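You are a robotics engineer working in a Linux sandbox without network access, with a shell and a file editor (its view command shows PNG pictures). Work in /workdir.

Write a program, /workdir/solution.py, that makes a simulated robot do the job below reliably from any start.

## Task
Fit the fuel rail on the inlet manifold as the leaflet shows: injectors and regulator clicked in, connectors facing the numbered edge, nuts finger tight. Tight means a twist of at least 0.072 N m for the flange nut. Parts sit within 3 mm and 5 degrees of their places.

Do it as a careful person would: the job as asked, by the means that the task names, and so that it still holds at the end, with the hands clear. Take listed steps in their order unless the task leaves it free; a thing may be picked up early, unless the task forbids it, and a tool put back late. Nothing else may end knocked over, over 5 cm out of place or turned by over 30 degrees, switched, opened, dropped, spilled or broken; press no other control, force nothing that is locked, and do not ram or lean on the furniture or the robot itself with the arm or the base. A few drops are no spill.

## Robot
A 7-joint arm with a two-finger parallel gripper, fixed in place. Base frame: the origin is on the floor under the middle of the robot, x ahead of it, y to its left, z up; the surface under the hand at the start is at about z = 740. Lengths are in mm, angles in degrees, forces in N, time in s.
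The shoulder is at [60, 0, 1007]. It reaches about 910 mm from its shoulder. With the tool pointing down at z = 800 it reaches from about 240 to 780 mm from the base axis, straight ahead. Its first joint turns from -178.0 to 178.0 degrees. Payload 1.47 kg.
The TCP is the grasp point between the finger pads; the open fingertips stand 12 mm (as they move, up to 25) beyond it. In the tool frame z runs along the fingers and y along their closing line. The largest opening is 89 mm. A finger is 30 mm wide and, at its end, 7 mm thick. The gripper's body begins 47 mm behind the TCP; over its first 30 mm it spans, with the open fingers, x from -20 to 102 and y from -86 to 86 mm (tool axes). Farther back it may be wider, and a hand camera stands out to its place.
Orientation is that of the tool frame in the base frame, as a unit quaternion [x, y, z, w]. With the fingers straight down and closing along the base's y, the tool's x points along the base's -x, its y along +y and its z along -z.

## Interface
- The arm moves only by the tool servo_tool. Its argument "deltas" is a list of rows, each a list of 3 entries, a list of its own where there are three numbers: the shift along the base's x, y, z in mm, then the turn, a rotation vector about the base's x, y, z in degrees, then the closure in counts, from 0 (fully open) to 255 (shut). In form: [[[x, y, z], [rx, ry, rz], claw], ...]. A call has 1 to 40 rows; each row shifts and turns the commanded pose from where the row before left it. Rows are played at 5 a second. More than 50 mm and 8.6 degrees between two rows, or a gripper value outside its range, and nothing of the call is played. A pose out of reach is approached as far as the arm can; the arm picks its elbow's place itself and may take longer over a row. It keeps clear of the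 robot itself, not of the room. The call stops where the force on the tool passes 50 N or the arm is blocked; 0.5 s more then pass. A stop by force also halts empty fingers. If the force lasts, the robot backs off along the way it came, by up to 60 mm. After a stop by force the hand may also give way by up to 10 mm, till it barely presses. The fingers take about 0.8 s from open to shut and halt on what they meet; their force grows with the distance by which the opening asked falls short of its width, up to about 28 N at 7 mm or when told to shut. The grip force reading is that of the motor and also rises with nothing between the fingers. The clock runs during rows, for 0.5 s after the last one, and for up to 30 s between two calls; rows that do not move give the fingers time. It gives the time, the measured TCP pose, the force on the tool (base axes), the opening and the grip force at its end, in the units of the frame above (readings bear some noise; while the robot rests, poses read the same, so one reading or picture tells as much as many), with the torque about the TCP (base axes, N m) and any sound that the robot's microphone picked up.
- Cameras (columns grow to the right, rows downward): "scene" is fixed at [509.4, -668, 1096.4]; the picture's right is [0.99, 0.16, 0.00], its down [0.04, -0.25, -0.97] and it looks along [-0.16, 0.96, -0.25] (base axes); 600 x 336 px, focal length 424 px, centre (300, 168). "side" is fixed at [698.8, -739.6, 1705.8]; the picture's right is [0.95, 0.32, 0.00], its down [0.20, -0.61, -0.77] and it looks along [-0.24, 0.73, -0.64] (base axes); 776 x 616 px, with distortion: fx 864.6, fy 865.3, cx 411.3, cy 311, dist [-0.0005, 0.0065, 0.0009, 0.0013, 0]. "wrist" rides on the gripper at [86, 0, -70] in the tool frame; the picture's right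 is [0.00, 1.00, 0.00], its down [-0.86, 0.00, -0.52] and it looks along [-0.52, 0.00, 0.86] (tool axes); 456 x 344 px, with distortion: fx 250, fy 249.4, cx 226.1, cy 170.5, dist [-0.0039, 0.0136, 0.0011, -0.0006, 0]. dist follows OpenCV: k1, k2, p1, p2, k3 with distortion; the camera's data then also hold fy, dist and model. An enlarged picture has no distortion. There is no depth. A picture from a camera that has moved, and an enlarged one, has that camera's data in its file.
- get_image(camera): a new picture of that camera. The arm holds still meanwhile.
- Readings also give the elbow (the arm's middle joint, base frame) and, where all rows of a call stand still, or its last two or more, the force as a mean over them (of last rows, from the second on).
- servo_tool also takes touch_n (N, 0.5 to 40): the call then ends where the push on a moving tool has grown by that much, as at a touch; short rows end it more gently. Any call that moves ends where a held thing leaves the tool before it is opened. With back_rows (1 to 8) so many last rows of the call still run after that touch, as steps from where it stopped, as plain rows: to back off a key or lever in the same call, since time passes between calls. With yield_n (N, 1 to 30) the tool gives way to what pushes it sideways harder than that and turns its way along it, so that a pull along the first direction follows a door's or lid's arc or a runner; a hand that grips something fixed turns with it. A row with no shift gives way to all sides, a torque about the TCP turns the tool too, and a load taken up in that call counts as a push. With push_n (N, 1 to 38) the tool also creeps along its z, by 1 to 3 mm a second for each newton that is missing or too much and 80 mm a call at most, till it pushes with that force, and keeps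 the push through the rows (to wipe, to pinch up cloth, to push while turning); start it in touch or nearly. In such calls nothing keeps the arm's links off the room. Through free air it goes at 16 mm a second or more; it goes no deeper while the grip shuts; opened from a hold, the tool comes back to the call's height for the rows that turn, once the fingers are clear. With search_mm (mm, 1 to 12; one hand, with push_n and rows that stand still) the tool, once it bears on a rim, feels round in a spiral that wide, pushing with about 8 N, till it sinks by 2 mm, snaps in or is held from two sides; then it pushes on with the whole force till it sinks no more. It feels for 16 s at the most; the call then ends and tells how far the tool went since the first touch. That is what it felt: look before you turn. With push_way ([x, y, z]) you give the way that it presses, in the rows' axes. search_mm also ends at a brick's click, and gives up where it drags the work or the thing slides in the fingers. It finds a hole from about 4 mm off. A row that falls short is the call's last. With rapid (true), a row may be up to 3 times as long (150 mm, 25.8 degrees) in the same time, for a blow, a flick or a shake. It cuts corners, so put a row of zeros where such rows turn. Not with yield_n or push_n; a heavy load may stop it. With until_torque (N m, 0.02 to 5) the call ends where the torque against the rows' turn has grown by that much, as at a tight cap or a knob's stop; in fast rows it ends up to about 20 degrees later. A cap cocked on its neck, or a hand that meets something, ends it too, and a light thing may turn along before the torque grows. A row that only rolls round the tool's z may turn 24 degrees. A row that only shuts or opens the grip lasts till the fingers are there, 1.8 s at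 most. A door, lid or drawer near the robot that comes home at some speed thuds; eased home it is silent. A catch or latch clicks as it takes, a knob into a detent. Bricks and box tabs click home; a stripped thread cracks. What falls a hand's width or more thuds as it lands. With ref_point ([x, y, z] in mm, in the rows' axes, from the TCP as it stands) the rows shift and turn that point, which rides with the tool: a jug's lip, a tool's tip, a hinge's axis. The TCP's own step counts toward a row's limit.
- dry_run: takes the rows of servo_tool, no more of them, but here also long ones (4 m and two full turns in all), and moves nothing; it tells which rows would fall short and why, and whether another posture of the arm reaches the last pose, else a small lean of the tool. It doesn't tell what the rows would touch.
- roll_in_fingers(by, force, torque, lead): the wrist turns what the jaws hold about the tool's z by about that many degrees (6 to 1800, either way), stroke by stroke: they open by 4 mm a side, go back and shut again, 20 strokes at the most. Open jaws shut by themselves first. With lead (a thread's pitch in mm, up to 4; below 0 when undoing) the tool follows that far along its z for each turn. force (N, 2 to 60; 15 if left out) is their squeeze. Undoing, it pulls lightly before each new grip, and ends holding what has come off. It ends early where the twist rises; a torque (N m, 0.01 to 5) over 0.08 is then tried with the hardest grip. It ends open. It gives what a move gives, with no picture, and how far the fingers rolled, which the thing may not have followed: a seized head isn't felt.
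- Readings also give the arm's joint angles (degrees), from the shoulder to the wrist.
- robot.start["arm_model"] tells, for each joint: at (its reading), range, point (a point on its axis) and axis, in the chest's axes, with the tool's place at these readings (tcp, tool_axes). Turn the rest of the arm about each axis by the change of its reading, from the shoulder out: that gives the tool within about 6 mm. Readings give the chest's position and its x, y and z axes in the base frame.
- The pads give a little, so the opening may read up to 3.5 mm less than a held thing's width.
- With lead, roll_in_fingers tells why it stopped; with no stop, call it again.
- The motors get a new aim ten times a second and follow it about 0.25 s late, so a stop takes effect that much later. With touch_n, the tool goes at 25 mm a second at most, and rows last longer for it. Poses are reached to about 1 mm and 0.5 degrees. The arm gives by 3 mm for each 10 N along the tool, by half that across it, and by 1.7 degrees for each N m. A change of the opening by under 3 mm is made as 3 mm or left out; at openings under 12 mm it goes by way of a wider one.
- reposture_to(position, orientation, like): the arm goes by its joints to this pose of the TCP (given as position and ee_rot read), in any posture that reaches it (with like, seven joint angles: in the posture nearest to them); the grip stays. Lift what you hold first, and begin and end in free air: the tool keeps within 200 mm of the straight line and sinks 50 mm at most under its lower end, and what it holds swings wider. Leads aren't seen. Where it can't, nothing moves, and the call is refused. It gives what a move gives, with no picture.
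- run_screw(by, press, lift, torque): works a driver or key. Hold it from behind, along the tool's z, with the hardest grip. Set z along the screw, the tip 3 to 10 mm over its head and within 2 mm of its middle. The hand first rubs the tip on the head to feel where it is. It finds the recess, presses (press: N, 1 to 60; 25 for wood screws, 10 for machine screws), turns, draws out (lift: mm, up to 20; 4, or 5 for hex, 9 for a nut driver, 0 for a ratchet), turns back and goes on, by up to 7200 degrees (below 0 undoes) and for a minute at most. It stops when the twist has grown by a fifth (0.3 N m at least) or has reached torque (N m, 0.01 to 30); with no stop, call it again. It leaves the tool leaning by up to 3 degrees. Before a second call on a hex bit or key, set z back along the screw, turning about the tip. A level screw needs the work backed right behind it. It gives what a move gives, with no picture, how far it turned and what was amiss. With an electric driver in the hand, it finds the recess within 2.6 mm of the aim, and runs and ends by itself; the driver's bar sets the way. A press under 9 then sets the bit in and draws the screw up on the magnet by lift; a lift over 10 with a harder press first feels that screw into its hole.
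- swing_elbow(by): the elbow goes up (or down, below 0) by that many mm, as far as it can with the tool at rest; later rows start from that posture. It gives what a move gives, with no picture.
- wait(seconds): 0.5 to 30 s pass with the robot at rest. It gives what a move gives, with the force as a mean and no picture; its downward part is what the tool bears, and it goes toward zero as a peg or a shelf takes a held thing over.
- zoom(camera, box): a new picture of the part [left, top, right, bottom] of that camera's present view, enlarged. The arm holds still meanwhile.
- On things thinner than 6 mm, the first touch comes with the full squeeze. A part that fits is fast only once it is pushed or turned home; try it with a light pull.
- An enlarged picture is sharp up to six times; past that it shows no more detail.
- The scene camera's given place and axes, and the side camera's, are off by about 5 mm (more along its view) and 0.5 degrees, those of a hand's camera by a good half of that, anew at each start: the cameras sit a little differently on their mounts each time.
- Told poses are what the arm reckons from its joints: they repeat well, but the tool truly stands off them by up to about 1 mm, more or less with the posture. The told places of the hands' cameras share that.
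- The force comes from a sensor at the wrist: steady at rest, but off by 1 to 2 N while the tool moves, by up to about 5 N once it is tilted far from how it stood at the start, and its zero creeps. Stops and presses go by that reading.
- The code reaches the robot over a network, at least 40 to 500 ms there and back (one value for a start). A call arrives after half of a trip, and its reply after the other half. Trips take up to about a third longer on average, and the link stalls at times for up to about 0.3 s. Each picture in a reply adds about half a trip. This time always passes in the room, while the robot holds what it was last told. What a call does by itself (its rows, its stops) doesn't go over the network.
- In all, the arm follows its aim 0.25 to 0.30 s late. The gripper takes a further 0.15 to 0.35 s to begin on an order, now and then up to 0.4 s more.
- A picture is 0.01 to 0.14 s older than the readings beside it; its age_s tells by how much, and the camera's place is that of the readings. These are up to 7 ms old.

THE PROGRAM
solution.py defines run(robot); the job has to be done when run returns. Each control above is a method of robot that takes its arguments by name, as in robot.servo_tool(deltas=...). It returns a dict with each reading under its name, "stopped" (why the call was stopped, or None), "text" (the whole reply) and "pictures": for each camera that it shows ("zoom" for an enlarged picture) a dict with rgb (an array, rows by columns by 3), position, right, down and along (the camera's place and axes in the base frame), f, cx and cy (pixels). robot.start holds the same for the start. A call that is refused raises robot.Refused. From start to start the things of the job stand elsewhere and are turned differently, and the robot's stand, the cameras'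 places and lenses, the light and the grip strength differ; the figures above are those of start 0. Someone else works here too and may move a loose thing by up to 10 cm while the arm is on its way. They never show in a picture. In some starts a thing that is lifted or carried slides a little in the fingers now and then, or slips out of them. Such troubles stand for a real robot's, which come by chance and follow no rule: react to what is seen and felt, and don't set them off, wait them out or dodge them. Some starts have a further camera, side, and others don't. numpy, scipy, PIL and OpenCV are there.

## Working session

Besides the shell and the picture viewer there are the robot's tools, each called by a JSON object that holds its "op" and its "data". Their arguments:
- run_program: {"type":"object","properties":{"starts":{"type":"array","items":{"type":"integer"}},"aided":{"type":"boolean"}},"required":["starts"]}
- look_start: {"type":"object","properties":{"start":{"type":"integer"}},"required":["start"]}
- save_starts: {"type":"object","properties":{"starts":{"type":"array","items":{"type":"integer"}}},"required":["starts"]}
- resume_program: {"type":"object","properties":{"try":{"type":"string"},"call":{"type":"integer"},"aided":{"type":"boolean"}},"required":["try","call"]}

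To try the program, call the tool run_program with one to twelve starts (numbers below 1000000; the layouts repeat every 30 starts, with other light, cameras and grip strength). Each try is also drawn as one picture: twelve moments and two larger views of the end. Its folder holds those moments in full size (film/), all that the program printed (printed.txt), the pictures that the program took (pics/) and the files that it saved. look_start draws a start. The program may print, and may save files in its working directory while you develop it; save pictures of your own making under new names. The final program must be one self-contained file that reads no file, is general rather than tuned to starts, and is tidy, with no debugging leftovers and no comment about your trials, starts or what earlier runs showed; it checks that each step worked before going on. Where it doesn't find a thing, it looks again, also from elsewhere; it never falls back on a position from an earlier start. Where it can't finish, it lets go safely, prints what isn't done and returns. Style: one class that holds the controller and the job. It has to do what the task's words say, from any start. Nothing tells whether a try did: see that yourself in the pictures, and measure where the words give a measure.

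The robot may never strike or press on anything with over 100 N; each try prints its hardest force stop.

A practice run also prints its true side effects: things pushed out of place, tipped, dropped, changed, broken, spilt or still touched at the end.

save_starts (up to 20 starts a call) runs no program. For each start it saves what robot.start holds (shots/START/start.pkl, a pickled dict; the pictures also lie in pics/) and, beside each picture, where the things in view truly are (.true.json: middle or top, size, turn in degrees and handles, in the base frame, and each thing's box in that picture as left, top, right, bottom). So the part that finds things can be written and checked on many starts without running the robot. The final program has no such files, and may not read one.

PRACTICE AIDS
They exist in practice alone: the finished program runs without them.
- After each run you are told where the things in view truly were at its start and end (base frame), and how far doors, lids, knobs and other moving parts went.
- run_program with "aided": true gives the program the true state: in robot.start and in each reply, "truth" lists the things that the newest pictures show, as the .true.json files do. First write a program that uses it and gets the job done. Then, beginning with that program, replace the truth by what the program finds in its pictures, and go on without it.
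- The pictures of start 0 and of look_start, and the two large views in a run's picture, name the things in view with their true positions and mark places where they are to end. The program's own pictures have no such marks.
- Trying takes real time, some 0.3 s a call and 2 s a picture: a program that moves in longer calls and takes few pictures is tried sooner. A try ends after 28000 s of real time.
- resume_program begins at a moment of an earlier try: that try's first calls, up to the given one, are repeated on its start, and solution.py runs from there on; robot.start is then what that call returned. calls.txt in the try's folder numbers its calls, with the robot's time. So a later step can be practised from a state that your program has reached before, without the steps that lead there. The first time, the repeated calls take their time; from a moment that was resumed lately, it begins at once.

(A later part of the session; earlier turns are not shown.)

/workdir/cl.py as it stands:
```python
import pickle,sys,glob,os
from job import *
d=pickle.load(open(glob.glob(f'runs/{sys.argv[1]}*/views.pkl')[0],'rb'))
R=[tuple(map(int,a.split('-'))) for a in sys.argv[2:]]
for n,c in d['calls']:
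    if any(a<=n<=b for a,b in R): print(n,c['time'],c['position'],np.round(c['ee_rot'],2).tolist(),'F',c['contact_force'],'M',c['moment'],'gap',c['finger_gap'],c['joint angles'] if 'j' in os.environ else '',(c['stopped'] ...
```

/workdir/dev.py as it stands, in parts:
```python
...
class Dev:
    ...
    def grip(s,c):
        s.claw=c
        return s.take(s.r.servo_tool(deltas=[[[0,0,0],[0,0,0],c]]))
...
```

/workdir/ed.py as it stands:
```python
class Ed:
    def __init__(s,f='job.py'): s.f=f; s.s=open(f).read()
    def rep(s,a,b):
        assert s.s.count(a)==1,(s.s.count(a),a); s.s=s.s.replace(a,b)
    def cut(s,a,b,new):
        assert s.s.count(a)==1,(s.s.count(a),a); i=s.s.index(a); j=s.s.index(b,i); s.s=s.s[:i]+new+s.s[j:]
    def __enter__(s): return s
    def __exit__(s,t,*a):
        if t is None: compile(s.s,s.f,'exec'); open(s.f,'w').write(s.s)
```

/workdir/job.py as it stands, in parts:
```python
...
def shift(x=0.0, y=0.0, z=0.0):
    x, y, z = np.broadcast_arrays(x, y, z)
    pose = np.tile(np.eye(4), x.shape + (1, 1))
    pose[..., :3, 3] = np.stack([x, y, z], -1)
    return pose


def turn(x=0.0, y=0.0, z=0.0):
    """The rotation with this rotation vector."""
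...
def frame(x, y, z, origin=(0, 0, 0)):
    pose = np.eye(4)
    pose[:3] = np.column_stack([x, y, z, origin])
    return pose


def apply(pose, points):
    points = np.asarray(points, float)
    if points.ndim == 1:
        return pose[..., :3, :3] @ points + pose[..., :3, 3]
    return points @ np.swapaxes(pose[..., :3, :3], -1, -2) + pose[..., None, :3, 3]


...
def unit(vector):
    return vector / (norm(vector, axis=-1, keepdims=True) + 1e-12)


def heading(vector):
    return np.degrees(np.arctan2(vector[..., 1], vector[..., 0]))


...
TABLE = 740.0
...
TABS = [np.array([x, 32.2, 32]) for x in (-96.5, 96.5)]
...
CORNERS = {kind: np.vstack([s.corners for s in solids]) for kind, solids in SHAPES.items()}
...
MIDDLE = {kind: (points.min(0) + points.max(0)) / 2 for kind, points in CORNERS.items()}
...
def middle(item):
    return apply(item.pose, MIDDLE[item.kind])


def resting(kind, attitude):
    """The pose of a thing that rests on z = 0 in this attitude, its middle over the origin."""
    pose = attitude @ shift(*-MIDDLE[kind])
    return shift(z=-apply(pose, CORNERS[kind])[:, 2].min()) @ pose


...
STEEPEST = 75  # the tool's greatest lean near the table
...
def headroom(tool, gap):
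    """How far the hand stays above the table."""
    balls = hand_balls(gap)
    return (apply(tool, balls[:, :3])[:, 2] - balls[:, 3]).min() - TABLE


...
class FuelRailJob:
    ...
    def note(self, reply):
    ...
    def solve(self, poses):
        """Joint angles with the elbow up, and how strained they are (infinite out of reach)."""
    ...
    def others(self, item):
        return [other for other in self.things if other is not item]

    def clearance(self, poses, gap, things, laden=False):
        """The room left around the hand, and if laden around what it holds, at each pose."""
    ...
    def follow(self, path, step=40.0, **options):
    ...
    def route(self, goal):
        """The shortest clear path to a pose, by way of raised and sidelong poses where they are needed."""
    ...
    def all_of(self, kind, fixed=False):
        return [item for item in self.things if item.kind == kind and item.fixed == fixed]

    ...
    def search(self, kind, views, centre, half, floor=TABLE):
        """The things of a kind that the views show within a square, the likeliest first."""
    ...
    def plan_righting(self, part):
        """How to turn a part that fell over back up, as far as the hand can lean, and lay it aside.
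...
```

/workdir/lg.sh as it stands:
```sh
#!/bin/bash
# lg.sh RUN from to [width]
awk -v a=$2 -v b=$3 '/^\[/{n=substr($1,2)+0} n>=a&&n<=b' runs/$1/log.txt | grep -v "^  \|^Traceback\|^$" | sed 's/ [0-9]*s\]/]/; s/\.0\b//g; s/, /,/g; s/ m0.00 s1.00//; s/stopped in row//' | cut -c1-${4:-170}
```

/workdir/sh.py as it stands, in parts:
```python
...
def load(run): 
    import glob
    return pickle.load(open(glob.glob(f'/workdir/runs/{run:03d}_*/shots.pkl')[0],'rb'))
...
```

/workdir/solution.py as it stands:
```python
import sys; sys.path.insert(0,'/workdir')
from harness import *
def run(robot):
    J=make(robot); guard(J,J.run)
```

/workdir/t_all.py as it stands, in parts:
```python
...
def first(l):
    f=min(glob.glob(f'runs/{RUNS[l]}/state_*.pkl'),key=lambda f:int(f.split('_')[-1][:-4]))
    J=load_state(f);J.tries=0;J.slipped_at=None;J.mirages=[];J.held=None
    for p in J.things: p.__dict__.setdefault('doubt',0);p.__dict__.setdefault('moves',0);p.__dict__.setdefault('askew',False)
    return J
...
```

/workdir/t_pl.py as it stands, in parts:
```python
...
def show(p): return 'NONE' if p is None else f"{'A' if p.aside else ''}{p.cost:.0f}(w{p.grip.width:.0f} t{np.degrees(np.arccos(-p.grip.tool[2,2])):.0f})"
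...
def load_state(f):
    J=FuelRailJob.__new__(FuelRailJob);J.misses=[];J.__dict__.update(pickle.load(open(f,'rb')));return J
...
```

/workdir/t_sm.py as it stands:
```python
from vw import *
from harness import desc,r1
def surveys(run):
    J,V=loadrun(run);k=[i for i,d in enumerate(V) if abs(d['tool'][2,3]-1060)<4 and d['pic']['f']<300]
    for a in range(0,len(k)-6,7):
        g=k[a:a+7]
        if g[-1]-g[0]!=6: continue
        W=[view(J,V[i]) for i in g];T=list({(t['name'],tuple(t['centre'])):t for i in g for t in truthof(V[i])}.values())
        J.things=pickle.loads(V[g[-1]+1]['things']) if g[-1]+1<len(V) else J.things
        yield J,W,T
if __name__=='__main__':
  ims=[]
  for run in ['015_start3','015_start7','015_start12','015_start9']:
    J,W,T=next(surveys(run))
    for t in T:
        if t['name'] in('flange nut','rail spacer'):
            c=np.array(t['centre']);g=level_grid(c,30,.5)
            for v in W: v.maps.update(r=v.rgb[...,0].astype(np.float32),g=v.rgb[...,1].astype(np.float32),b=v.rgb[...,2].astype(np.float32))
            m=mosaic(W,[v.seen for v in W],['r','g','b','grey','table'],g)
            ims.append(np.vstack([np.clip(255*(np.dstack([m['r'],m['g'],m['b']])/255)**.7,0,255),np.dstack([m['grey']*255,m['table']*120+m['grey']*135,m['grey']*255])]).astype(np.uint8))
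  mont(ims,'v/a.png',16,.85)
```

```bash
cd /workdir && cat > t_route.py <<'E'
from t_pl import *
import job
d=pickle.load(open('runs/040_start129/views.pkl','rb'))
J=load_state('runs/040_start129/state_229.pkl')
v=[v for v in d['views'] if v['n']<=238][-1]
J.things=pickle.loads(v['things'])
C=dict(d['calls'])
J.held=None;J.clicked=False;J.note(C[243])
part=min(J.all_of('injector'),key=lambda p:norm(middle(p)-J.tool[:3,3]))
part.pose=shift(*(np.array([436.8,601.9,750.7])-middle(part)))@part.pose
print(middle(part),[(t.kind,np.round(middle(t)).tolist()) for t in J.things if norm(middle(t)-middle(part))<350])
J.held=Record(kind='injector',grip=inv(J.tool)@part.pose,home=part.pose,width=66.9,opening=81,firm=True);J.things=J.others(part)
J.note(C[250]);goal=J.tool.copy()
for n in (244,246,248):
    J.note(C[n]);print(n,J.clearance(J.tool[None],J.gap,J.things,True),J.solve(J.tool[None]))
    for rise in (25,50,90,140): 
        P=(shift(z=rise)@J.tool)[None];print('  ',rise,J.solve(P)[1],J.clearance(P,J.gap,J.things,True))
    try: print(len(J.route(goal)))
    except RuntimeError as e: print(e)
E
python3 t_route.py
```

```text
[436.8 601.9 750.7] [('manifold', [441.0, 440.0, 807.0]), ('leaflet', [677.0, 577.0, 872.0]), ('injector block', [143.0, 607.0, 751.0]), ('rail', [380.0, 315.0, 762.0]), ('injector', [437.0, 602.0, 751.0]), ('spacer', [634.0, 328.0, 750.0]), ('spacer', [317.0, 616.0, 750.0]), ('injector', [302.0, 505.0, 806.0]), ('injector', [370.0, 437.0, 806.0]), ('injector', [438.0, 369.0, 806.0])]
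244 [14.33398091] (array([[ 5.78419248e+01,  6.91069531e+01, -3.06506325e-03,
         3.52262251e+01, -2.35873711e-01,  7.55432987e+01,
        -1.70108190e+02]]), array([13.890091]))
   25 [15.19823128] [14.33383666]
   50 [inf] [21.06790379]
   90 [inf] [30.]
   140 [inf] [30.]
no clear way for the hand
246 [13.71471383] (array([[ 5.78784373e+01,  6.88345567e+01, -2.70534573e-03,
         3.08780990e+01, -2.32176693e-01,  8.01639263e+01,
        -1.70090343e+02]]), array([15.12646299]))
   25 [inf] [23.32513785]
   50 [inf] [30.]
   90 [inf] [30.]
   140 [inf] [30.]
no clear way for the hand
248 [23.85537868] (array([[ 5.79021961e+01,  6.94977881e+01, -3.97466013e-03,
         2.48938613e+01, -2.62041194e-01,  8.52299776e+01,
        -1.69875685e+02]]), array([16.81989707]))
   25 [inf] [30.]
   50 [inf] [30.]
   90 [inf] [30.]
   140 [inf] [30.]
37
```

```bash
cd /workdir && cat > t_far.py <<'E'
import re,glob,numpy as np
for r in '018 021 022 023 027 030 031 034 040'.split():
  for f in sorted(glob.glob(f'runs/{r}*/log.txt')):
    L=open(f).read().split('\n')
    for i,l in enumerate(L):
        m=re.match(r'\[(\d+) (\d+)s\].*the (regulator) slipped',l)
        if not m: continue
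        p=None
        for k in (1,2):
            q=re.search(r'left the tool.*?\] (\[.*?\]) F',L[i-k])
            if q: p=np.array(eval(q[1]));break
        e=[re.search(r'examine True regulator@(\[.*?\]) ax(\[.*?\])',x) for x in L[i:]];e=[x for x in e if x]
        b=[re.search(r'examine True regulator@(\[.*?\])',x) for x in L[:i]];b=[x for x in b if x]
        if p is not None: print(f[5:-8],'h',round(p[2]-740),'carried',b and round(np.linalg.norm((np.array(eval(b[-1][1]))-p)[:2])),'rolled',e and (round(np.linalg.norm((np.array(eval(e[0][1]))-p)[:2])),e[0][2]))
E
python3 t_far.py
```

```text
018_start5 h 101 carried 79 rolled (78, '[0.52, -0.83, 0.21]')
021_start7 h 85 carried 43 rolled (124, '[-0.93, -0.29, 0.22]')
022_start60 h 95 carried 15 rolled (14, '[-0.23, 0.89, 0.41]')
022_start60 h 98 carried 84 rolled (67, '[-0.73, -0.65, 0.23]')
022_start63 h 90 carried 232 rolled (140, '[0.46, 0.36, 0.81]')
023_start75 h 77 carried 42 rolled []
034_start111 h 181 carried 304 rolled (280, '[0.55, 0.8, -0.22]')
040_start135 h 106 carried 90 rolled (27, '[-0.87, -0.45, -0.2]')
040_start142 h 91 carried 17 rolled (38, '[-0.0, 0.96, -0.28]')
```

```bash
cd /workdir && python3 - <<'E'
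from ed import Ed
with Ed() as e:
    e.rep('''    def route(self, goal):
        """The shortest clear path to a pose, by way of raised and sidelong poses where they are needed."""''',
'''    def route(self, goal, margin=22.0):
        """The shortest clear path to a pose, by way of raised and sidelong poses where they are needed."""''')
    e.rep("needed = np.full(count, 22.0)","needed = np.full(count, margin)")
    e.rep('''            if before[1] < 0:
                raise RuntimeError('no clear way for the hand')''','''            if before[1] < 0 and margin > 10:
                return self.route(goal, 10.0)
            if before[1] < 0:
                raise RuntimeError('no clear way for the hand')''')
    e.rep("step=30 if self.held else 48","step=18 if self.held else 48")
E
python3 t_route.py | tail -18 | grep -v "^  "; cat dev_rail.py dev_rail2.py; for d in runs/030_start* runs/031_start* runs/032_start*; do echo $d; cut -c1-420 $d/printed.txt; done
```

```text
36
246 [13.71471383] (array([[ 5.78784373e+01,  6.88345567e+01, -2.70534573e-03,
35
248 [23.85537868] (array([[ 5.79021961e+01,  6.94977881e+01, -3.97466013e-03,
37
import sys; sys.path.insert(0,'/workdir')
from dev_mess2 import *
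def run(robot):
    J=make(robot);s=int(os.getcwd().split('start')[-1])
    def go():
        J.take_stock()
        for up in (Y,-Z)[:1+s%2]:
            rail,=J.all_of('rail');assert J.examine(rail);topple(J,rail,up).moves=1
        J.snap()
        seat=J.on_manifold(RAIL_SEAT)
        for J.tries in (0,1):
            try:
                if J.tries: J.take_stock()
                J.fetch('rail',seat[None]);J.log('HELD',desc(thing('rail',J.tool@J.held.grip)));print('held');break
            except RuntimeError as e: print(e);J.log(e)
        J.withdraw()
    guard(J,go)
import sys; sys.path.insert(0,'/workdir')
from dev_mess2 import *
import glob
def run(robot):
    s=int(os.getcwd().split('start')[-1]);J=make(robot,glob.glob(f'/workdir/runs/030_start{s}/state_*.pkl')[0].split('runs/')[1])
    def go():
        seat=J.on_manifold(RAIL_SEAT)
        for J.tries in (1,2):
            try:
                if J.tries>1: J.take_stock()
                J.fetch('rail',seat[None]);J.log('HELD',desc(thing('rail',J.tool@J.held.grip)));print('held');break
            except RuntimeError as e: print(e);J.log(e)
        J.withdraw()
    guard(J,go)
runs/030_start67
^^^^^^^^^^^^^^^^^^^^^^^^^^^^^^
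  File "/workdir/job.py", line 1328, in back_out
    raise RuntimeError(why)
RuntimeError: the fingers missed the rail

real 170 calls 86 pics 29 cpu 45
runs/030_start72
True
real 180 calls 90 pics 26 cpu 41
runs/030_start73
178 rail is not where it was seen.; 213 fingers met something beside part.; 248 fingers met something beside part.; 284 fingers met something beside part.; 341 rail is not where it was seen.; True
real 657 calls 383 pics 110 cpu 208
runs/030_start77
194 rail does not come to lie where it can be ta; 310 rail does not come to lie where it can be ta; 427 rail does not come to lie where it can be ta; 543 rail does not come to lie where it can be ta; 661 rail does not come to lie where it can be ta; 780 rail does not come to lie where it can be ta; 901 rail does not come to lie where it can be ta; 1022 rail does not come to lie where it can be ta; 1136 rail does not 
real 1958 calls 1489 pics 374 cpu 471
runs/030_start84
485 All parts are fitted.; real 932 calls 485 pics 97 cpu 148
runs/030_start88
66 injector slipped.; 112 injector slipped.; 623 All parts are fitted.; real 1100 calls 623 pics 131 cpu 201
runs/030_start89
496 All parts are fitted.; real 853 calls 496 pics 100 cpu 106
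runs/031_start67
no clear way for the hand
no clear way for the hand
73 The hand is not clear yet: no clear way for ; real 124 calls 80 pics 20 cpu 34
runs/031_start72
the rail is not where it was seen
held
real 148 calls 111 pics 34 cpu 42
runs/031_start73
8, in go
    rail,=J.all_of('rail');assert J.examine(rail);topple(J,rail,up).moves=1
                                  ~~~~~~~~~^^^^^^
AssertionError

real 97 calls 61 pics 21 cpu 27
runs/031_start77
8, in go
    rail,=J.all_of('rail');assert J.examine(rail);topple(J,rail,up).moves=1
                                  ~~~~~~~~~^^^^^^
AssertionError

real 98 calls 59 pics 21 cpu 27
runs/032_start77
the arm fell short
the arm fell short
186 The hand is not clear yet: stopped on way: s; real 122 calls 194 pics 19 cpu 40
```

```bash
cd /workdir && for r in 018_start2 027_start68 027_start79; do echo $r; grep -n -E "rail" runs/$r/log.txt | grep -v survey | sed 's/ [0-9]*s\]/]/; s/\.0\b//g; s/, /,/g' | cut -c1-150 | head -32; grep -B1 "rail slipped" runs/$r/log.txt | grep '!' | cut -c1-200; done
```

```text
018_start2
220:[724] >> fit_rail
221:[731] examine True rail@[405.5,312.3,761.8] ax[0,0,1] yaw139.3 m0.78 s0.74 T[-1,-0.1,0.2] y139 t0
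224:[738] take rail gap 22.8 w 22 cost 12.4 z [0,0,-1] err [-0,-0,-0.1]
226:[740] Trying again: the rail slipped.
228:[762] >> fit_rail
229:[767] examine True rail@[405.3,312.4,761.8] ax[0,0,1] yaw138.1 m0.85 s0.73 T[-0.6,0.5,0.2] y138 t0
232:[773] take rail gap 22.8 w 22 cost 12.5 z [0,0,-1] err [-0.7,-0.3,-0.6]
[740 1416s]    ! stopped in row 4: the held thing left the tool; the commande None [] [360.1, 352.1, 934.8] F [0.0, 0.5, 1.2] gap 0.0
027_start68
89:[287] >> fit_rail
90:[292] examine True rail@[424.7,-184.9,761.8] ax[0,0,1] yaw-90 m0.81 s0.84 T[0.2,-1.1,0.2] y-90 t0
92:[297] take rail gap 22.8 w 22 cost 5 z [-0,0,-1] err [0.1,-0.4,-0.3]
94:[298] Trying again: the rail slipped.
96:[319] >> fit_rail
97:[328]   rail 0 [[0,0,8],[0,0,8]]
98:[334] examine True rail@[421.5,-184,761.8] ax[0,0,1] yaw-90.9 m0.80 s0.84 T[-0.6,-0.8,0.2] y-91 t0
100:[339] take rail gap 22.8 w 22 cost 5.2 z [-0,0,-1] err [0,0.4,0.8]
102:[340] Trying again: the rail slipped.
104:[360] >> fit_rail
105:[369]   rail 0 [[0,0,8],[0,0,8]]
106:[374] examine True rail@[422.1,-182.3,761.4] ax[0,0,1] yaw-91 m0.77 s0.83 T[-0.2,-1.5,0.6] y-91 t0
108:[379] take rail gap 22.8 w 22 cost 5.2 z [-0,0,-1] err [0.2,0.2,0]
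112:[396]   rail 0.83 [[-0.4,0,-2.1],[-0.7,0,0.2]]
[298 718s]    ! stopped in row 4: the held thing left the tool; the commande None [] [424.7, -200.9, 819.9] F [0.3, -0.3, 1.2] gap 0.0
[340 800s]    ! stopped in row 4: the held thing left the tool; the commande None [] [420.8, -199.0, 820.1] F [0.7, 0.2, 1.2] gap 0.0
027_start79
91:[312] >> fit_rail
92:[317] examine True rail@[406.8,242.2,762] ax[0,0,1] yaw145.3 m0.74 s0.85 T[-1.6,1.1,-0] y145 t0
94:[322] take rail gap 22.9 w 22 cost 5 z [0,-0,-1] err [-0.6,-0.7,0.3]
98:[339]   rail 0.78 [[0.3,-0.5,-2.8],[-0,-0.8,-1]]
99:[345] take rail gap 23.9 w 22 cost 2.5 z [-0.06,-0.07,-1] err [-0,0.6,0.3]
101:[346] Trying again: the rail slipped.
103:[367] >> fit_rail
104:[378]   rail 0.09 [[-5,-9.7,17],[-14.6,-16.8,-5.8]]
105:[383] examine True rail@[415.6,308.6,761.6] ax[0,0,1] yaw134.5 m0.80 s0.61 T[-24.1,24.7,-6.6] y-45 t178
107:[389] take rail gap 23.2 w 22 cost 5.8 z [0,-0,-1] err [0.1,-0.1,0.5]
111:[416] >> fit_rail
112:[425]   rail 0 [[0,0,8],[0,0,8]]
113:[430] examine True rail@[542.1,126.8,761.6] ax[0,0,1] yaw134.4 m0.81 s0.65 T[-20.6,21.5,-6.6] y-46 t178
115:[435] take rail gap 22.9 w 22 cost 3.2 z [0,-0,-1] err [-0.9,0.8,-0.3]
117:[437] Trying again: the rail slipped.
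119:[456] >> fit_rail
120:[465]   rail 0 [[0,0,8],[0,0,8]]
121:[474] examine False rail@[543.1,127.7,762] ax[-0,0,1] yaw134.2 m0.81 s0.63 T[-19.5,20.5,-7] y-46 t178
122:[474] Trying again: the rail is not where it was seen.
124:[494] >> fit_rail
125:[503]   rail 0 [[0,0,8],[0,0,8]]
126:[508] examine True rail@[546.6,124.2,761.6] ax[0,0,1] yaw134.1 m0.81 s0.67 T[-23.1,24,-6.6] y-46 t178
128:[513] take rail gap 22.9 w 22 cost 3.1 z [0,-0,-1] err [0.5,0.4,0.5]
130:[514] Trying again: the rail slipped.
132:[535] >> fit_rail
133:[547]   rail 0.05 [[-6.3,-6.6,27.3],[-4.7,-4.8,21.4]]
134:[552] examine False rail@[545.4,172.9,751] ax[-0.69,-0.73,-0] yaw-43.2 m0.77 s0.78 T[-0.4,-2.9,-0.1] y-43 t90
135:[552] Trying again: the rail is not where it was seen.
137:[572] >> fit_rail
138:[583]   rail 0.06 [[-6.4,-6.7,27.4],[-4.7,-4.8,21.5]]
139:[589] examine False rail@[545.2,172.7,751] ax[-0.69,-0.73,-0] yaw-43.3 m0.74 s0.75 T[-0.2,-2.7,-0.1] y-43 t90
140:[589] Trying again: no rail can be taken.
[346 779s]    ! stopped in row 4: the held thing left the tool; the commande None [] [440.5, 368.7, 902.3] F [1.0, 0.3, 0.0] gap 0.0
[437 951s]    ! stopped in row 4: the held thing left the tool; the commande None [] [530.4, 138.4, 914.5] F [0.8, 0.4, 0.2] gap 0.0
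[514 1080s]    ! stopped in row 4: the held thing left the tool; the commande None [] [536.9, 135.7, 820.3] F [0.8, 0.1, -0.1] gap 0.0
```

```bash
cd /workdir && cp dev_rail2.py solution.py && ls runs/030_start77/state* runs/030_start73/state* | head; cat dev_mess2.py
```

```text
runs/030_start73/state_105.pkl
runs/030_start77/state_104.pkl
import sys; sys.path.insert(0,'/workdir')
from harness import *
def topple(J,part,up):
    """lay the part so that direction up (part frame; None: any radial) points up"""
    options=[]
    for grip in J.grips(part,UP,61):
        hold=inv(grip.tool)@part.pose
        if up is None: a=hold[:3,2];down=unit(Z-a*a[2]+1e-3*np.array([1,0,0]))
        else: down=-hold[:3,:3]@up
        if norm(np.cross(down,Z))<1e-3: continue
        needed=np.degrees(np.arccos(np.clip(down[2],-1,1)))
        for lean in {min(needed,60),min(needed,75)}:
            att=turn(x=180)@turn(*lean*unit(np.cross(down,Z)))@frame(*hold[:3,:3].T);fall=max(0,-headroom(shift(z=TABLE)@resting(part.kind,att)@inv(hold),grip.gap))
            options.append((grip.cost+lean/10+needed-lean+fall/2,grip,att,hold,needed-lean))
    for cost,grip,att,hold,res in sorted(options,key=lambda o:o[0])[:20]:
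        place,strain=J.lowest_place(part,att,hold,grip.gap)
        if np.isfinite(strain): break
    J.log('topple',part.kind,'residual',res,'hover',apply(place,CORNERS[part.kind])[:,2].min()-TABLE)
    J.take(part,grip);J.rise(40);return J.put_down(place)
def onto(J,part,point):
    c=middle(part);P=shift(*point)@turn(z=np.arange(0,360,15))@resting(part.kind,frame(*part.pose[:3,:3].T))
    plan=J.pair(part,P);J.take(part,plan.grip);J.rise(40);J.put_down(plan.place)
def get(J,kind,i=0):
    L=sorted([p for p in J.all_of(kind) if p.doubt<26 and not p.moves],key=lambda p:p.doubt)
    J.set_gap(FULL_GAP);assert J.examine(L[i]);return L[i]
def run(robot):
    J=make(robot)
    def go():
        J.take_stock();s=int(os.getcwd().split('start')[-1]);blk=J.all_of('injector block')[0];rb=J.all_of('regulator block')[0]
        jobs=[lambda:topple(J,get(J,'spacer'),None),lambda:topple(J,get(J,'nut'),-Z),lambda:topple(J,get(J,'nut'),None),
          lambda:topple(J,get(J,'rail'),[apply(turn(x=39),Z),Y][s%2]),
          lambda:onto(J,get(J,'spacer'),apply(blk.pose,(4,0,22)) if s%2 else apply(J.manifold.pose,(207,30,6))),
          lambda:onto(J,get(J,'injector'),apply(J.manifold.pose,(0,-15,20)) if s%2 else apply(blk.pose,(4,0,22))),
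          lambda:onto(J,get(J,'regulator'),apply(rb.pose,(0,0,22)))]
        for j in jobs:
            try:
                j();J.things[-1].moves=1
            except Exception as e: J.log(traceback.format_exc());print(repr(e)[:50]);J.let_go()
        J.set_gap(FULL_GAP);J.survey();J.snap()
        J.run()
    guard(J,go)
```

{"op": "resume_program", "data": {"try": "030_start77", "call": 104, "aided": true}}

```text
start 77: the program ran to its end; ended at 711 s after 204 calls; force stops 0; side effects: none; picture: runs/041_start77/film.png
truly, at the start (base frame, mm): fuel rail middle [315.0, -144.0, 762.0], turned 78.0 degrees; rail spacer middle [300.0, -398.0, 750.0], turned -39.0 degrees; rail spacer middle [420.0, -234.0, 750.0], turned 154.0 degrees; fuel injector middle [400.0, 315.0, 750.0], turned -115.0 degrees; fuel injector middle [552.0, 362.0, 750.0], turned 44.0 degrees; fuel injector middle [563.0, 261.0, 750.0], turned 170.0 degrees; fuel injector middle [319.0, 203.0, 750.0], turned 119.0 degrees; pressure regulator middle [446.0, -392.0, 761.0], turned 88.0 degrees; flange nut middle [628.0, -380.0, 745.0], turned 80.0 degrees; flange nut middle [605.0, -323.0, 745.0], turned -142.0 degrees; injector block middle [476.0, 243.0, 751.0], turned -91.0 degrees
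truly, at the end (base frame, mm): fuel rail middle [397.0, -234.0, 755.0], turned 85.0 degrees; rail spacer middle [289.0, -409.0, 750.0], turned -34.0 degrees; rail spacer middle [428.0, -235.0, 750.0], turned 154.0 degrees; fuel injector middle [400.0, 315.0, 750.0], turned -115.0 degrees; fuel injector middle [552.0, 362.0, 750.0], turned 44.0 degrees; fuel injector middle [563.0, 261.0, 750.0], turned 170.0 degrees; fuel injector middle [319.0, 203.0, 750.0], turned 119.0 degrees; pressure regulator middle [446.0, -392.0, 761.0], turned 88.0 degrees; flange nut middle [628.0, -380.0, 745.0], turned 80.0 degrees; flange nut middle [605.0, -323.0, 745.0], turned -142.0 degrees; regulator block middle [501.0, -431.0, 751.0], turned -112.0 degrees
the rail does not come to lie where it can be taken
the rail does not come to lie where it can be taken
real 269 calls 308 pics 40 cpu 86
```

```bash
cd /workdir && ./lg.sh 041_start77 0 400 170
```

```text
[114] examine True rail@[337.8,-267.3,758.5] ax[-0.04,0.02,-1] yaw94.9 m0.78 s0.79 T[-0.8,0.9,-3] y95 t178
[114] choose cost 71.3 aside True
[119] take rail gap 23.2 w 22 cost 30.1 z [-0.05,0.15,-0.99] err [-0,0,0.6]
[125] put_down [-0.2,-0.4,-7.3]
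[135] examine True rail@[387,-293.5,758.7] ax[-0.02,0.04,-1] yaw80.2 T[0.1,1.2,-3.4] y80 t178
[135] choose cost 71.1 aside True
[140] take rail gap 23.2 w 22 cost 30.6 z [-0.02,0,-1] err [-0.8,-0.2,0.4]
[146] put_down [0.1,0.5,-5.8]
[156] examine True rail@[388,-444.3,759.2] ax[-0.03,0.04,-1] yaw89.2 T[-0.1,1.5,-3.7] y89 t178
[156] choose cost 69.6 aside True
[162] take rail gap 23.2 w 22 cost 28.9 z [-0.03,0,-1] err [0.5,0.8,0]
[168] put_down [0.8,2,-7.1]
[180] examine True rail@[386.9,-286.9,758.8] ax[-0.03,0.03,-1] yaw89.5 T[0,1,-3.3] y89 t178
[180] choose cost 69.6 aside True
[185] take rail gap 23.2 w 22 cost 31.2 z [-0.03,0,-1] err [-0.4,0.1,-0.1]
[191] put_down [0.3,-0.3,-6.1]
[191] the rail does not come to lie where it can be taken
[215] survey inj2 reg1 rai1 reg2 inj1 inj1 inj1 inj1 spa1 nut2 nut1 spa2(9) spa82(27) spa472(30) spa501(30) spa211(32)
[227] examine True rail@[387.1,-445,759.3] ax[-0.06,0.03,-1] yaw89.4 m0.89 s0.84 T[-0.2,1.1,-3.3] y89 t178
[227] choose cost 68.7 aside True
[233] take rail gap 23.2 w 22 cost 28.6 z [-0.06,0,-1] err [-0.2,0.2,-0.5]
[239] put_down [0.7,-0.2,-7.1]
[248] examine True rail@[379.5,-350.2,759.2] ax[0.15,0.03,-0.99] yaw89.6 T[0.5,1.4,-1.6] y90 t168
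[248] choose cost 72.9 aside True
[253] take rail gap 23.2 w 22 cost 31.1 z [0.15,0.15,-0.98] err [0.8,0.7,-0.4]
[259] put_down [1.2,0.1,-7]
[269] examine True rail@[385.1,-235.8,759.2] ax[-0.05,0.04,-1] yaw80.2 T[0.1,1.5,-3.2] y80 t178
[269] choose cost 70.7 aside True
[274] take rail gap 23.2 w 22 cost 37.6 z [-0.09,-0.14,-0.99] err [0.6,0.1,-0.4]
[282] put_down [0.1,0.5,-6.3]
[292] examine True rail@[354.2,-405.2,758.3] ax[-0.02,0.03,-1] yaw102.3 T[-0.9,1.8,-3.2] y102 t178
[292] choose cost 69.6 aside True
[297] take rail gap 22.8 w 22 cost 27.9 z [-0.03,0.1,-0.99] err [-0,-0.9,1]
[303] put_down [-0.1,0.1,-7.9]
[303] the rail does not come to lie where it can be taken
```

View /workdir/runs/041_start77/film.png

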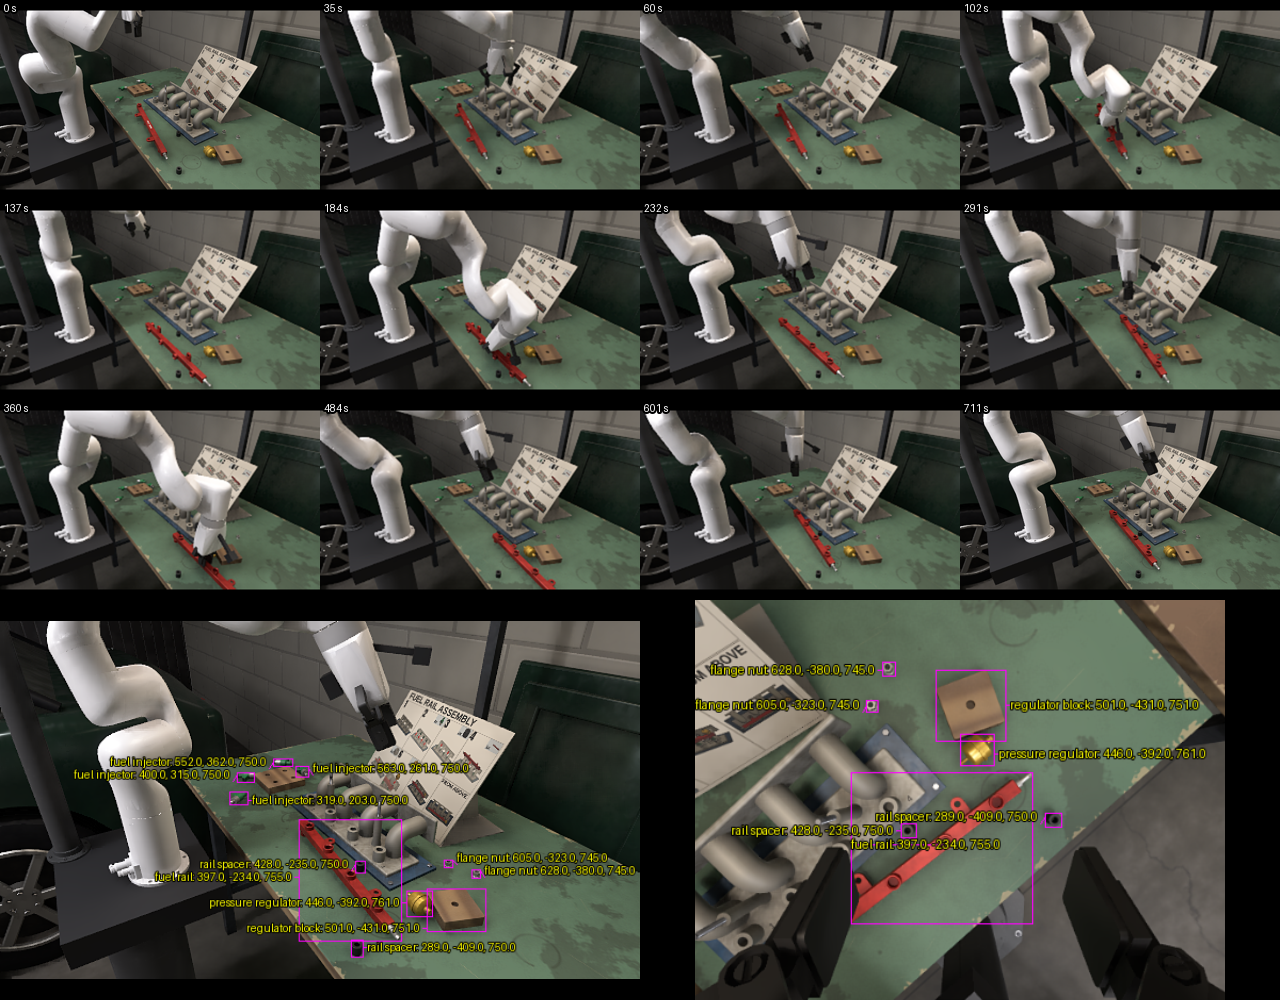

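```bash
cd /workdir && python3 cl.py 041_start77 116-126; grep -n "take rail" runs/040_start137/log.txt; n=$(grep "take rail" runs/040_start137/log.txt | head -1 | sed 's/\[\([0-9]*\) .*/\1/'); python3 cl.py 040_start137 $((n-2))-$((n+4))
```

```text
116 256.9 [337.5, -255.4, 828.6] [0.74, -0.67, -0.07, -0.04] F [0.0, 0.1, -0.2] M [0.0, 0.0, 0.0] gap 36.3   
117 258.6 [337.8, -254.7, 808.3] [0.74, -0.67, -0.07, -0.04] F [-0.5, 0.1, -0.3] M [-0.01, -0.07, -0.01] gap 36.3   
118 261.1 [337.9, -255.0, 787.0] [0.74, -0.67, -0.07, -0.04] F [-0.5, 0.1, -0.4] M [0.0, -0.06, 0.0] gap 36.3   
119 262.5 [337.6, -254.9, 787.1] [0.73, -0.68, -0.07, -0.04] F [-1.5, 0.4, 0.1] M [0.04, -0.04, 0.03] gap 23.2   
120 263.9 [338.2, -254.6, 829.5] [0.73, -0.68, -0.07, -0.04] F [-0.1, 0.1, -3.6] M [-0.02, -0.02, -0.01] gap 23.2   
121 269.3 [339.4, -273.2, 831.9] [0.6, -0.59, 0.38, -0.38] F [0.1, -0.6, -4.6] M [0.04, -0.01, 0.08] gap 23.2   
122 274.4 [339.8, -273.4, 779.7] [-0.59, 0.59, -0.39, 0.39] F [-0.1, -0.3, -4.3] M [0.03, -0.01, 0.04] gap 23.2   
123 275.7 [341.3, -273.9, 782.0] [-0.59, 0.59, -0.39, 0.38] F [2.1, 0.7, 2.8] M [0.07, 0.06, -0.05] gap 29.9   
124 277.4 [298.3, -272.7, 797.7] [-0.59, 0.59, -0.39, 0.39] F [0.1, -0.4, -1.1] M [0.03, -0.12, 0.04] gap 30.8   
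125 279.2 [298.5, -272.9, 842.0] [-0.59, 0.59, -0.39, 0.39] F [-0.3, -0.2, -1.2] M [0.01, -0.15, 0.02] gap 30.8   
126 281.7 [298.3, -273.0, 843.1] [-0.59, 0.59, -0.39, 0.39] F [-0.2, -0.4, -0.9] M [0.02, -0.11, 0.04] gap 88.8   
66:[310 738s] take rail gap 23.2 w 22 cost 9.3 z [0.0, -0.0, -1.0] err [0.0, 0.4, 0.0]
308 733.9 [333.2, -134.2, 799.9] [-0.63, 0.78, 0.0, 0.0] F [-0.1, -0.3, 0.0] M [0.04, 0.0, 0.0] gap 36.3   
309 736.4 [332.8, -133.0, 777.7] [-0.63, 0.77, -0.0, -0.0] F [0.5, -1.0, -0.2] M [0.16, 0.08, -0.01] gap 36.3   
310 738.2 [332.9, -133.1, 777.9] [-0.63, 0.78, -0.0, -0.0] F [0.4, -0.7, -0.1] M [0.18, 0.04, -0.02] gap 23.2   
311 739.8 [332.7, -133.0, 819.7] [-0.63, 0.77, -0.0, -0.0] F [0.0, -0.6, -3.6] M [0.08, -0.01, -0.02] gap 22.8   
312 748.9 [472.1, -100.2, 900.0] [0.71, 0.7, 0.0, -0.0] F [0.0, -0.4, -3.7] M [0.06, 0.01, -0.01] gap 22.8   
313 752.9 [470.9, -100.0, 866.8] [0.71, 0.71, 0.0, 0.0] F [0.0, -0.3, -3.0] M [0.15, -0.05, -0.05] gap 22.8  stopped in row 16: the force on the tool chan 
314 757.7 [471.5, -100.0, 866.0] [0.71, 0.71, 0.0, -0.0] F [-3.3, 0.6, 12.3] M [0.14, -0.01, -0.05] gap 22.8   
```

```bash
cd /workdir && python3 - <<'E'
from ed import Ed
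with Ed() as e:
    e.rep('''        options, top = [], Y if part.kind == 'rail' and part.pose[2, 2] < -0.5 else Z
''','''        options, top, steepest = [], Z, STEEPEST
        if part.kind == 'rail':
            top, steepest = (Y, 52) if part.pose[2, 2] < -0.5 else (Z, 66)
''')
    e.rep("66 if part.kind == 'rail' else STEEPEST)","steepest)")
E
grep -n "steepest" job.py
```

```text
1288:        options, top, steepest = [], Z, STEEPEST
1290:            top, steepest = (Y, 52) if part.pose[2, 2] < -0.5 else (Z, 66)
1294:            lean = min(np.degrees(np.arccos(np.clip(-up[2], -1, 1))), steepest)
```

{"op": "resume_program", "data": {"try": "030_start77", "call": 104, "aided": true}}

```text
start 77: the program ran to its end; ended at 650 s after 193 calls; force stops 1, the hardest at 50 N; side effects: none; picture: runs/042_start77/film.png
truly, at the start (base frame, mm): fuel rail middle [315.0, -144.0, 762.0], turned 78.0 degrees; rail spacer middle [300.0, -398.0, 750.0], turned -39.0 degrees; rail spacer middle [420.0, -234.0, 750.0], turned 154.0 degrees; fuel injector middle [400.0, 315.0, 750.0], turned -115.0 degrees; fuel injector middle [552.0, 362.0, 750.0], turned 44.0 degrees; fuel injector middle [563.0, 261.0, 750.0], turned 170.0 degrees; fuel injector middle [319.0, 203.0, 750.0], turned 119.0 degrees; pressure regulator middle [446.0, -392.0, 761.0], turned 88.0 degrees; flange nut middle [628.0, -380.0, 745.0], turned 80.0 degrees; flange nut middle [605.0, -323.0, 745.0], turned -142.0 degrees; injector block middle [476.0, 243.0, 751.0], turned -91.0 degrees
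truly, at the end (base frame, mm): fuel rail middle [379.0, -234.0, 767.0], turned 83.0 degrees; rail spacer middle [289.0, -409.0, 750.0], turned -34.0 degrees; rail spacer middle [420.0, -234.0, 750.0], turned 154.0 degrees; fuel injector middle [400.0, 315.0, 750.0], turned -115.0 degrees; fuel injector middle [552.0, 362.0, 750.0], turned 44.0 degrees; fuel injector middle [563.0, 261.0, 750.0], turned 170.0 degrees; fuel injector middle [319.0, 203.0, 750.0], turned 119.0 degrees; pressure regulator middle [446.0, -392.0, 761.0], turned 88.0 degrees; flange nut middle [628.0, -380.0, 745.0], turned 80.0 degrees; flange nut middle [605.0, -323.0, 745.0], turned -142.0 degrees; regulator block middle [501.0, -431.0, 751.0], turned -112.0 degrees
the rail does not come to lie where it can be taken
the rail does not come to lie where it can be taken
real 214 calls 297 pics 40 cpu 53
```

```bash
cd /workdir && ./lg.sh 042_start77 0 400 170; grep '!' runs/042_start77/log.txt | cut -c1-220;  python3 cl.py 042_start77 136-160
```

```text
[114] examine True rail@[337.7,-267.3,758.1] ax[-0.03,0.02,-1] yaw94.9 m0.78 s0.79 T[-0.7,0.9,-2.6] y95 t178
[114] choose cost 61.4 aside True
[119] take rail gap 23.2 w 22 cost 31.1 z [-0.03,-0,-1] err [0.6,-0.7,0.2]
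[125] put_down [0.5,-0.7,-1.4]
[135] examine True rail@[349.3,-232.6,751.2] ax[0.99,0.04,-0.14] yaw92.3 T[-0.5,1.4,-0.2] y92 t90
[135] choose cost 69.6 aside True
[140] take rail gap 20.7 w 20 cost 28.8 z [-0.14,-0.01,-0.99] err [-0.3,-0.3,0]
[146] put_down [0.1,0.7,-6.9]
[155] examine True rail@[373.3,-350.5,751.6] ax[1,0,-0.06] yaw90 T[0.7,1.5,-0.6] y90 t90
[155] choose cost 70.2 aside True
[160] take rail gap 20.5 w 20 cost 26.2 z [-0.06,-0,-1] err [-0.2,0,0.3]
[164]    !  1: the force on the tool passed its limit at  None [] [334.9,-217.5,780.4] F [-0.7,0.1,2.2] gap 28.1
[166] put_down [0.2,-0.3,-7.2]
[176] examine True rail@[380.5,-233.5,751.6] ax[1,0,-0.05] yaw90.3 T[0.7,1.5,-0.7] y90 t90
[176] choose cost 69.1 aside True
[181] take rail gap 20 w 20 cost 29.5 z [-0.05,0.1,-0.99] err [-0.1,-0.3,-0.5]
[187] put_down [0.5,0.7,-6.5]
[187] the rail does not come to lie where it can be taken
[209] survey inj2 reg1 rai2 reg1 inj1 inj1 inj1 inj1 spa1 nut3 nut1 spa1(22) spa82(30) spa210(32) nut366(34) spa282(36)
[219] examine True rail@[361.5,-414.1,752.2] ax[0.99,-0.09,-0.05] yaw84.7 m0.79 s0.75 T[0.6,1.1,-1.3] y85 t90
[219] choose cost 67.3 aside True
[224] take rail gap 20.5 w 20 cost 25.5 z [-0.05,0,-1] err [0.6,-0.3,-0.5]
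[230] put_down [0.1,-0.3,-6.8]
[239] examine True rail@[377.4,-350.4,751.8] ax[1,0.02,-0.06] yaw91.3 T[0.6,1.2,-0.8] y91 t90
[239] choose cost 69.3 aside True
[244] take rail gap 20.5 w 20 cost 26.2 z [-0.06,-0,-1] err [0.1,0.1,0.3]
[250] put_down [0.9,-0.6,-7.4]
[260] examine True rail@[381.7,-233.4,752.3] ax[1,0.01,-0.09] yaw90.9 T[0.8,1.2,-1.3] y91 t90
[260] choose cost 69.4 aside True
[265] take rail gap 20.5 w 20 cost 30.9 z [-0.09,-0,-1] err [-0.1,-0,0.2]
[271] put_down [-0.9,-0.1,-6.5]
[280] examine True rail@[363,-413.5,752.8] ax[1,0.01,0] yaw90.6 T[1,1.4,-1.9] y91 t90
[280] choose cost 68.2 aside True
[285] take rail gap 20 w 20 cost 24.1 z [0,0.1,-0.99] err [0.3,0.3,-0.4]
[291] put_down [-0.3,-0.4,-5.4]
[291] the rail does not come to lie where it can be taken
[164 367s]    ! stopped in row 1: the force on the tool passed its limit at  None [] [334.9, -217.5, 780.4] F [-0.7, 0.1, 2.2] gap 28.1
136 298.9 [394.6, -56.2, 988.1] [0.98, -0.2, 0.0, -0.0] F [-0.2, -0.1, -0.4] M [0.03, -0.03, 0.0] gap 34.5   
137 302.8 [353.2, -217.4, 821.5] [0.72, -0.69, -0.05, 0.05] F [-0.3, -0.1, -0.1] M [0.01, -0.03, -0.01] gap 34.5   
138 304.4 [352.7, -216.2, 801.7] [0.72, -0.69, -0.05, 0.05] F [0.0, -0.3, 0.2] M [0.05, 0.0, -0.01] gap 34.5   
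139 306.9 [352.2, -217.1, 779.7] [0.72, -0.69, -0.05, 0.05] F [-0.2, 0.4, -0.2] M [-0.06, -0.03, 0.01] gap 34.5   
140 308.3 [352.4, -217.2, 779.8] [0.72, -0.69, -0.05, 0.05] F [-0.1, 0.3, -0.1] M [-0.11, -0.07, -0.08] gap 20.7   
141 309.8 [352.2, -217.4, 821.6] [0.72, -0.69, -0.05, 0.05] F [-0.4, -0.1, -3.7] M [0.01, -0.07, 0.0] gap 20.7   
142 316.7 [331.1, -335.5, 832.4] [-0.59, 0.6, -0.38, 0.38] F [-0.2, -0.4, -4.1] M [0.02, 0.02, 0.04] gap 20.7   
143 321.9 [331.8, -334.5, 779.4] [-0.59, 0.59, -0.38, 0.38] F [0.1, -0.1, -4.7] M [0.0, -0.03, 0.01] gap 20.7   
144 323.8 [332.2, -335.5, 780.8] [0.59, -0.59, 0.38, -0.38] F [0.7, -1.0, 2.2] M [-0.02, 0.07, 0.06] gap 27.6   
145 325.2 [291.2, -334.8, 798.2] [-0.59, 0.59, -0.38, 0.38] F [-0.4, -0.2, -0.8] M [0.01, -0.12, 0.01] gap 28.1   
146 326.8 [290.9, -334.5, 843.1] [-0.59, 0.59, -0.38, 0.38] F [0.0, -0.6, -1.1] M [0.03, -0.13, 0.07] gap 28.1   
147 329.1 [290.8, -334.7, 843.0] [-0.59, 0.59, -0.38, 0.38] F [-0.1, -0.6, -1.1] M [0.04, -0.13, 0.06] gap 88.8   
148 334.1 [367.5, -429.1, 939.8] [-0.69, 0.69, 0.15, -0.14] F [-0.7, 0.2, -0.5] M [-0.02, -0.06, 0.01] gap 88.8   
150 336.4 [479.0, -429.7, 890.1] [-0.69, 0.69, 0.15, -0.15] F [-0.1, 0.2, -0.6] M [-0.02, 0.02, 0.0] gap 88.8   
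152 339.0 [523.9, -249.7, 942.0] [-0.69, 0.7, 0.15, -0.15] F [-0.4, 0.2, -0.1] M [-0.03, -0.04, 0.01] gap 88.8   
154 341.2 [378.2, -249.8, 1007.0] [-0.69, 0.7, 0.14, -0.15] F [-0.4, 0.1, -0.8] M [-0.01, 0.0, 0.0] gap 88.8   
156 345.5 [377.8, -249.4, 1007.0] [-0.69, 0.7, 0.14, -0.15] F [-0.5, 0.0, -0.7] M [0.0, -0.02, -0.01] gap 34.0   
157 348.2 [375.1, -335.8, 822.8] [-0.71, 0.71, 0.02, -0.02] F [-0.1, 0.2, -0.2] M [-0.02, -0.01, 0.0] gap 34.0   
158 349.9 [375.5, -334.6, 802.4] [-0.71, 0.71, 0.02, -0.02] F [-0.2, 0.1, -0.3] M [-0.01, -0.03, 0.0] gap 34.0   
159 352.3 [374.7, -335.0, 780.7] [0.71, -0.7, -0.02, 0.02] F [-0.3, 0.4, -0.7] M [-0.05, -0.04, 0.0] gap 34.0   
160 353.7 [374.8, -335.0, 780.8] [0.71, -0.7, -0.02, 0.02] F [0.0, 0.7, -0.5] M [-0.08, -0.02, -0.03] gap 20.5   
```

```bash
cd /workdir && python3 - <<'E'
from ed import Ed
with Ed() as e:
    e.rep('''        options, top, steepest = [], Z, STEEPEST
        if part.kind == 'rail':
            top, steepest = (Y, 52) if part.pose[2, 2] < -0.5 else (Z, 66)
''','''        options, top, steepest, topples = [], Z, STEEPEST, 180
        if part.kind == 'rail':
            top, steepest, topples = (Y, 52, 42) if part.pose[2, 2] < -0.5 else (Z, 52, 12)
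''')
    e.rep('''            lean = min(np.degrees(np.arccos(np.clip(-up[2], -1, 1))), steepest)
            attitude = turn(x=180) @ turn(*lean * unit(np.cross(Z, up))) @ frame(*hold[:3, :3].T)
''','''            lean = np.degrees(np.arccos(np.clip(-up[2], -1, 1)))
            if lean > steepest + topples:
                continue
            attitude = turn(x=180) @ turn(*min(lean, steepest) * unit(np.cross(Z, up))) @ frame(*hold[:3, :3].T)
''')
    e.rep('''            + [((0, 0, 13), [Y, -Y], 22, 4), ((0, 10, 22), [Z, -Z], 20, 0)]}''','''            + [((0, 0, 13), [Y, -Y], 22, 4), ((0, 10, 22), [Z, -Z], 20, 0)]
            + [((x, 25, 29), [X, -X], 22, 30) for x, _, _ in TABS]}''')
    e.rep("Y, Z = np.eye(3)[1:]","X, Y, Z = np.eye(3)")
    e.rep('''        self.follow([shift(z=-np.clip(headroom(goal, self.gap), 2, 15)) @ goal], step=2.5, touch_n=3)''',
'''        spare = min(headroom(goal, self.gap), headroom(goal, self.held.opening))
        self.follow([shift(z=-np.clip(spare, 2, 15)) @ goal], step=2.5, touch_n=3)''')
E
cat > t_right.py <<'E'
from t_all import *
for l in map(int,sys.argv[1:]):
    J=first(l);rail,=J.all_of('rail');home=rail.pose.copy();o=[]
    for att in (turn(x=90),turn(y=-1.9)@turn(x=180),turn(x=-38)):
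        c=apply(home,MIDDLE['rail']);rail.pose=shift(*c[:2],TABLE)@turn(z=heading(home[:3,0]))@resting('rail',att);rail.moves=0
        t0=time.time();p=J.plan_righting(rail)
        if p:
            hold=inv(rail.pose)@p.grip.tool;T=p.place@hold
            o.append(f"{show(p)} at {np.round(hold[:3,3]).astype(int).tolist()} up {np.round(p.place[2,:3],2).tolist()} hover {apply(p.place,CORNERS['rail'])[:,2].min()-TABLE:.0f} lean {np.degrees(np.arccos(-T[2,2])):.0f} {time.time()-t0:.0f}s")
        else: o.append('NONE')
    print(l,' | '.join(o),flush=True)
E
python3 t_right.py 0 3 7 12 13 17 20 25
```

```text
0 NONE | A64(w22 t0) at [1, 0, -3] up [0.02, 0.79, -0.62] hover 3 lean 52 5s | A59(w22 t43) at [-6, 0, 37] up [-0.0, -0.0, 1.0] hover 0 lean 22 8s
3 A65(w22 t30) at [97, 40, 27] up [-0.0, 0.14, 0.99] hover 0 lean 52 3s | A59(w22 t0) at [1, 0, -3] up [0.02, 0.79, -0.62] hover 3 lean 52 5s | A56(w22 t47) at [4, 0, 38] up [0.0, -0.0, 1.0] hover 0 lean 30 8s
7 NONE | A60(w22 t0) at [1, 0, -3] up [0.02, 0.79, -0.62] hover 3 lean 52 5s | A57(w22 t43) at [-7, 0, 40] up [-0.0, -0.0, 1.0] hover 0 lean 22 5s
12 NONE | A62(w22 t0) at [1, 0, -3] up [0.02, 0.79, -0.62] hover 3 lean 52 4s | A57(w22 t38) at [0, 0, 38] up [0.0, -0.0, 1.0] hover 0 lean 0 7s
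13 A67(w22 t42) at [96, 37, 40] up [-0.0, 0.0, 1.0] hover 0 lean 48 3s | A60(w22 t0) at [1, 0, -3] up [0.02, 0.79, -0.62] hover 3 lean 52 4s | A56(w22 t38) at [0, 0, 38] up [-0.0, -0.0, 1.0] hover 0 lean 0 7s
17 A64(w22 t30) at [-96, 41, 33] up [-0.0, 0.14, 0.99] hover 0 lean 52 2s | A62(w22 t0) at [1, 0, -3] up [0.02, 0.79, -0.62] hover 3 lean 52 5s | A57(w22 t47) at [-4, 0, 38] up [-0.0, -0.0, 1.0] hover 0 lean 30 9s
20 A65(w22 t50) at [96, 39, 38] up [-0.0, 0.0, 1.0] hover 0 lean 40 2s | A59(w22 t0) at [1, 0, -3] up [0.02, 0.79, -0.62] hover 3 lean 52 4s | A57(w22 t43) at [-51, 0, 37] up [-0.0, -0.0, 1.0] hover 0 lean 22 4s
25 A66(w22 t42) at [96, 37, 33] up [-0.0, 0.0, 1.0] hover 0 lean 48 4s | A62(w22 t0) at [1, 0, -3] up [0.02, 0.79, -0.62] hover 3 lean 52 5s | A55(w22 t38) at [0, 0, 38] up [0.0, -0.0, 1.0] hover 0 lean 0 5s
```

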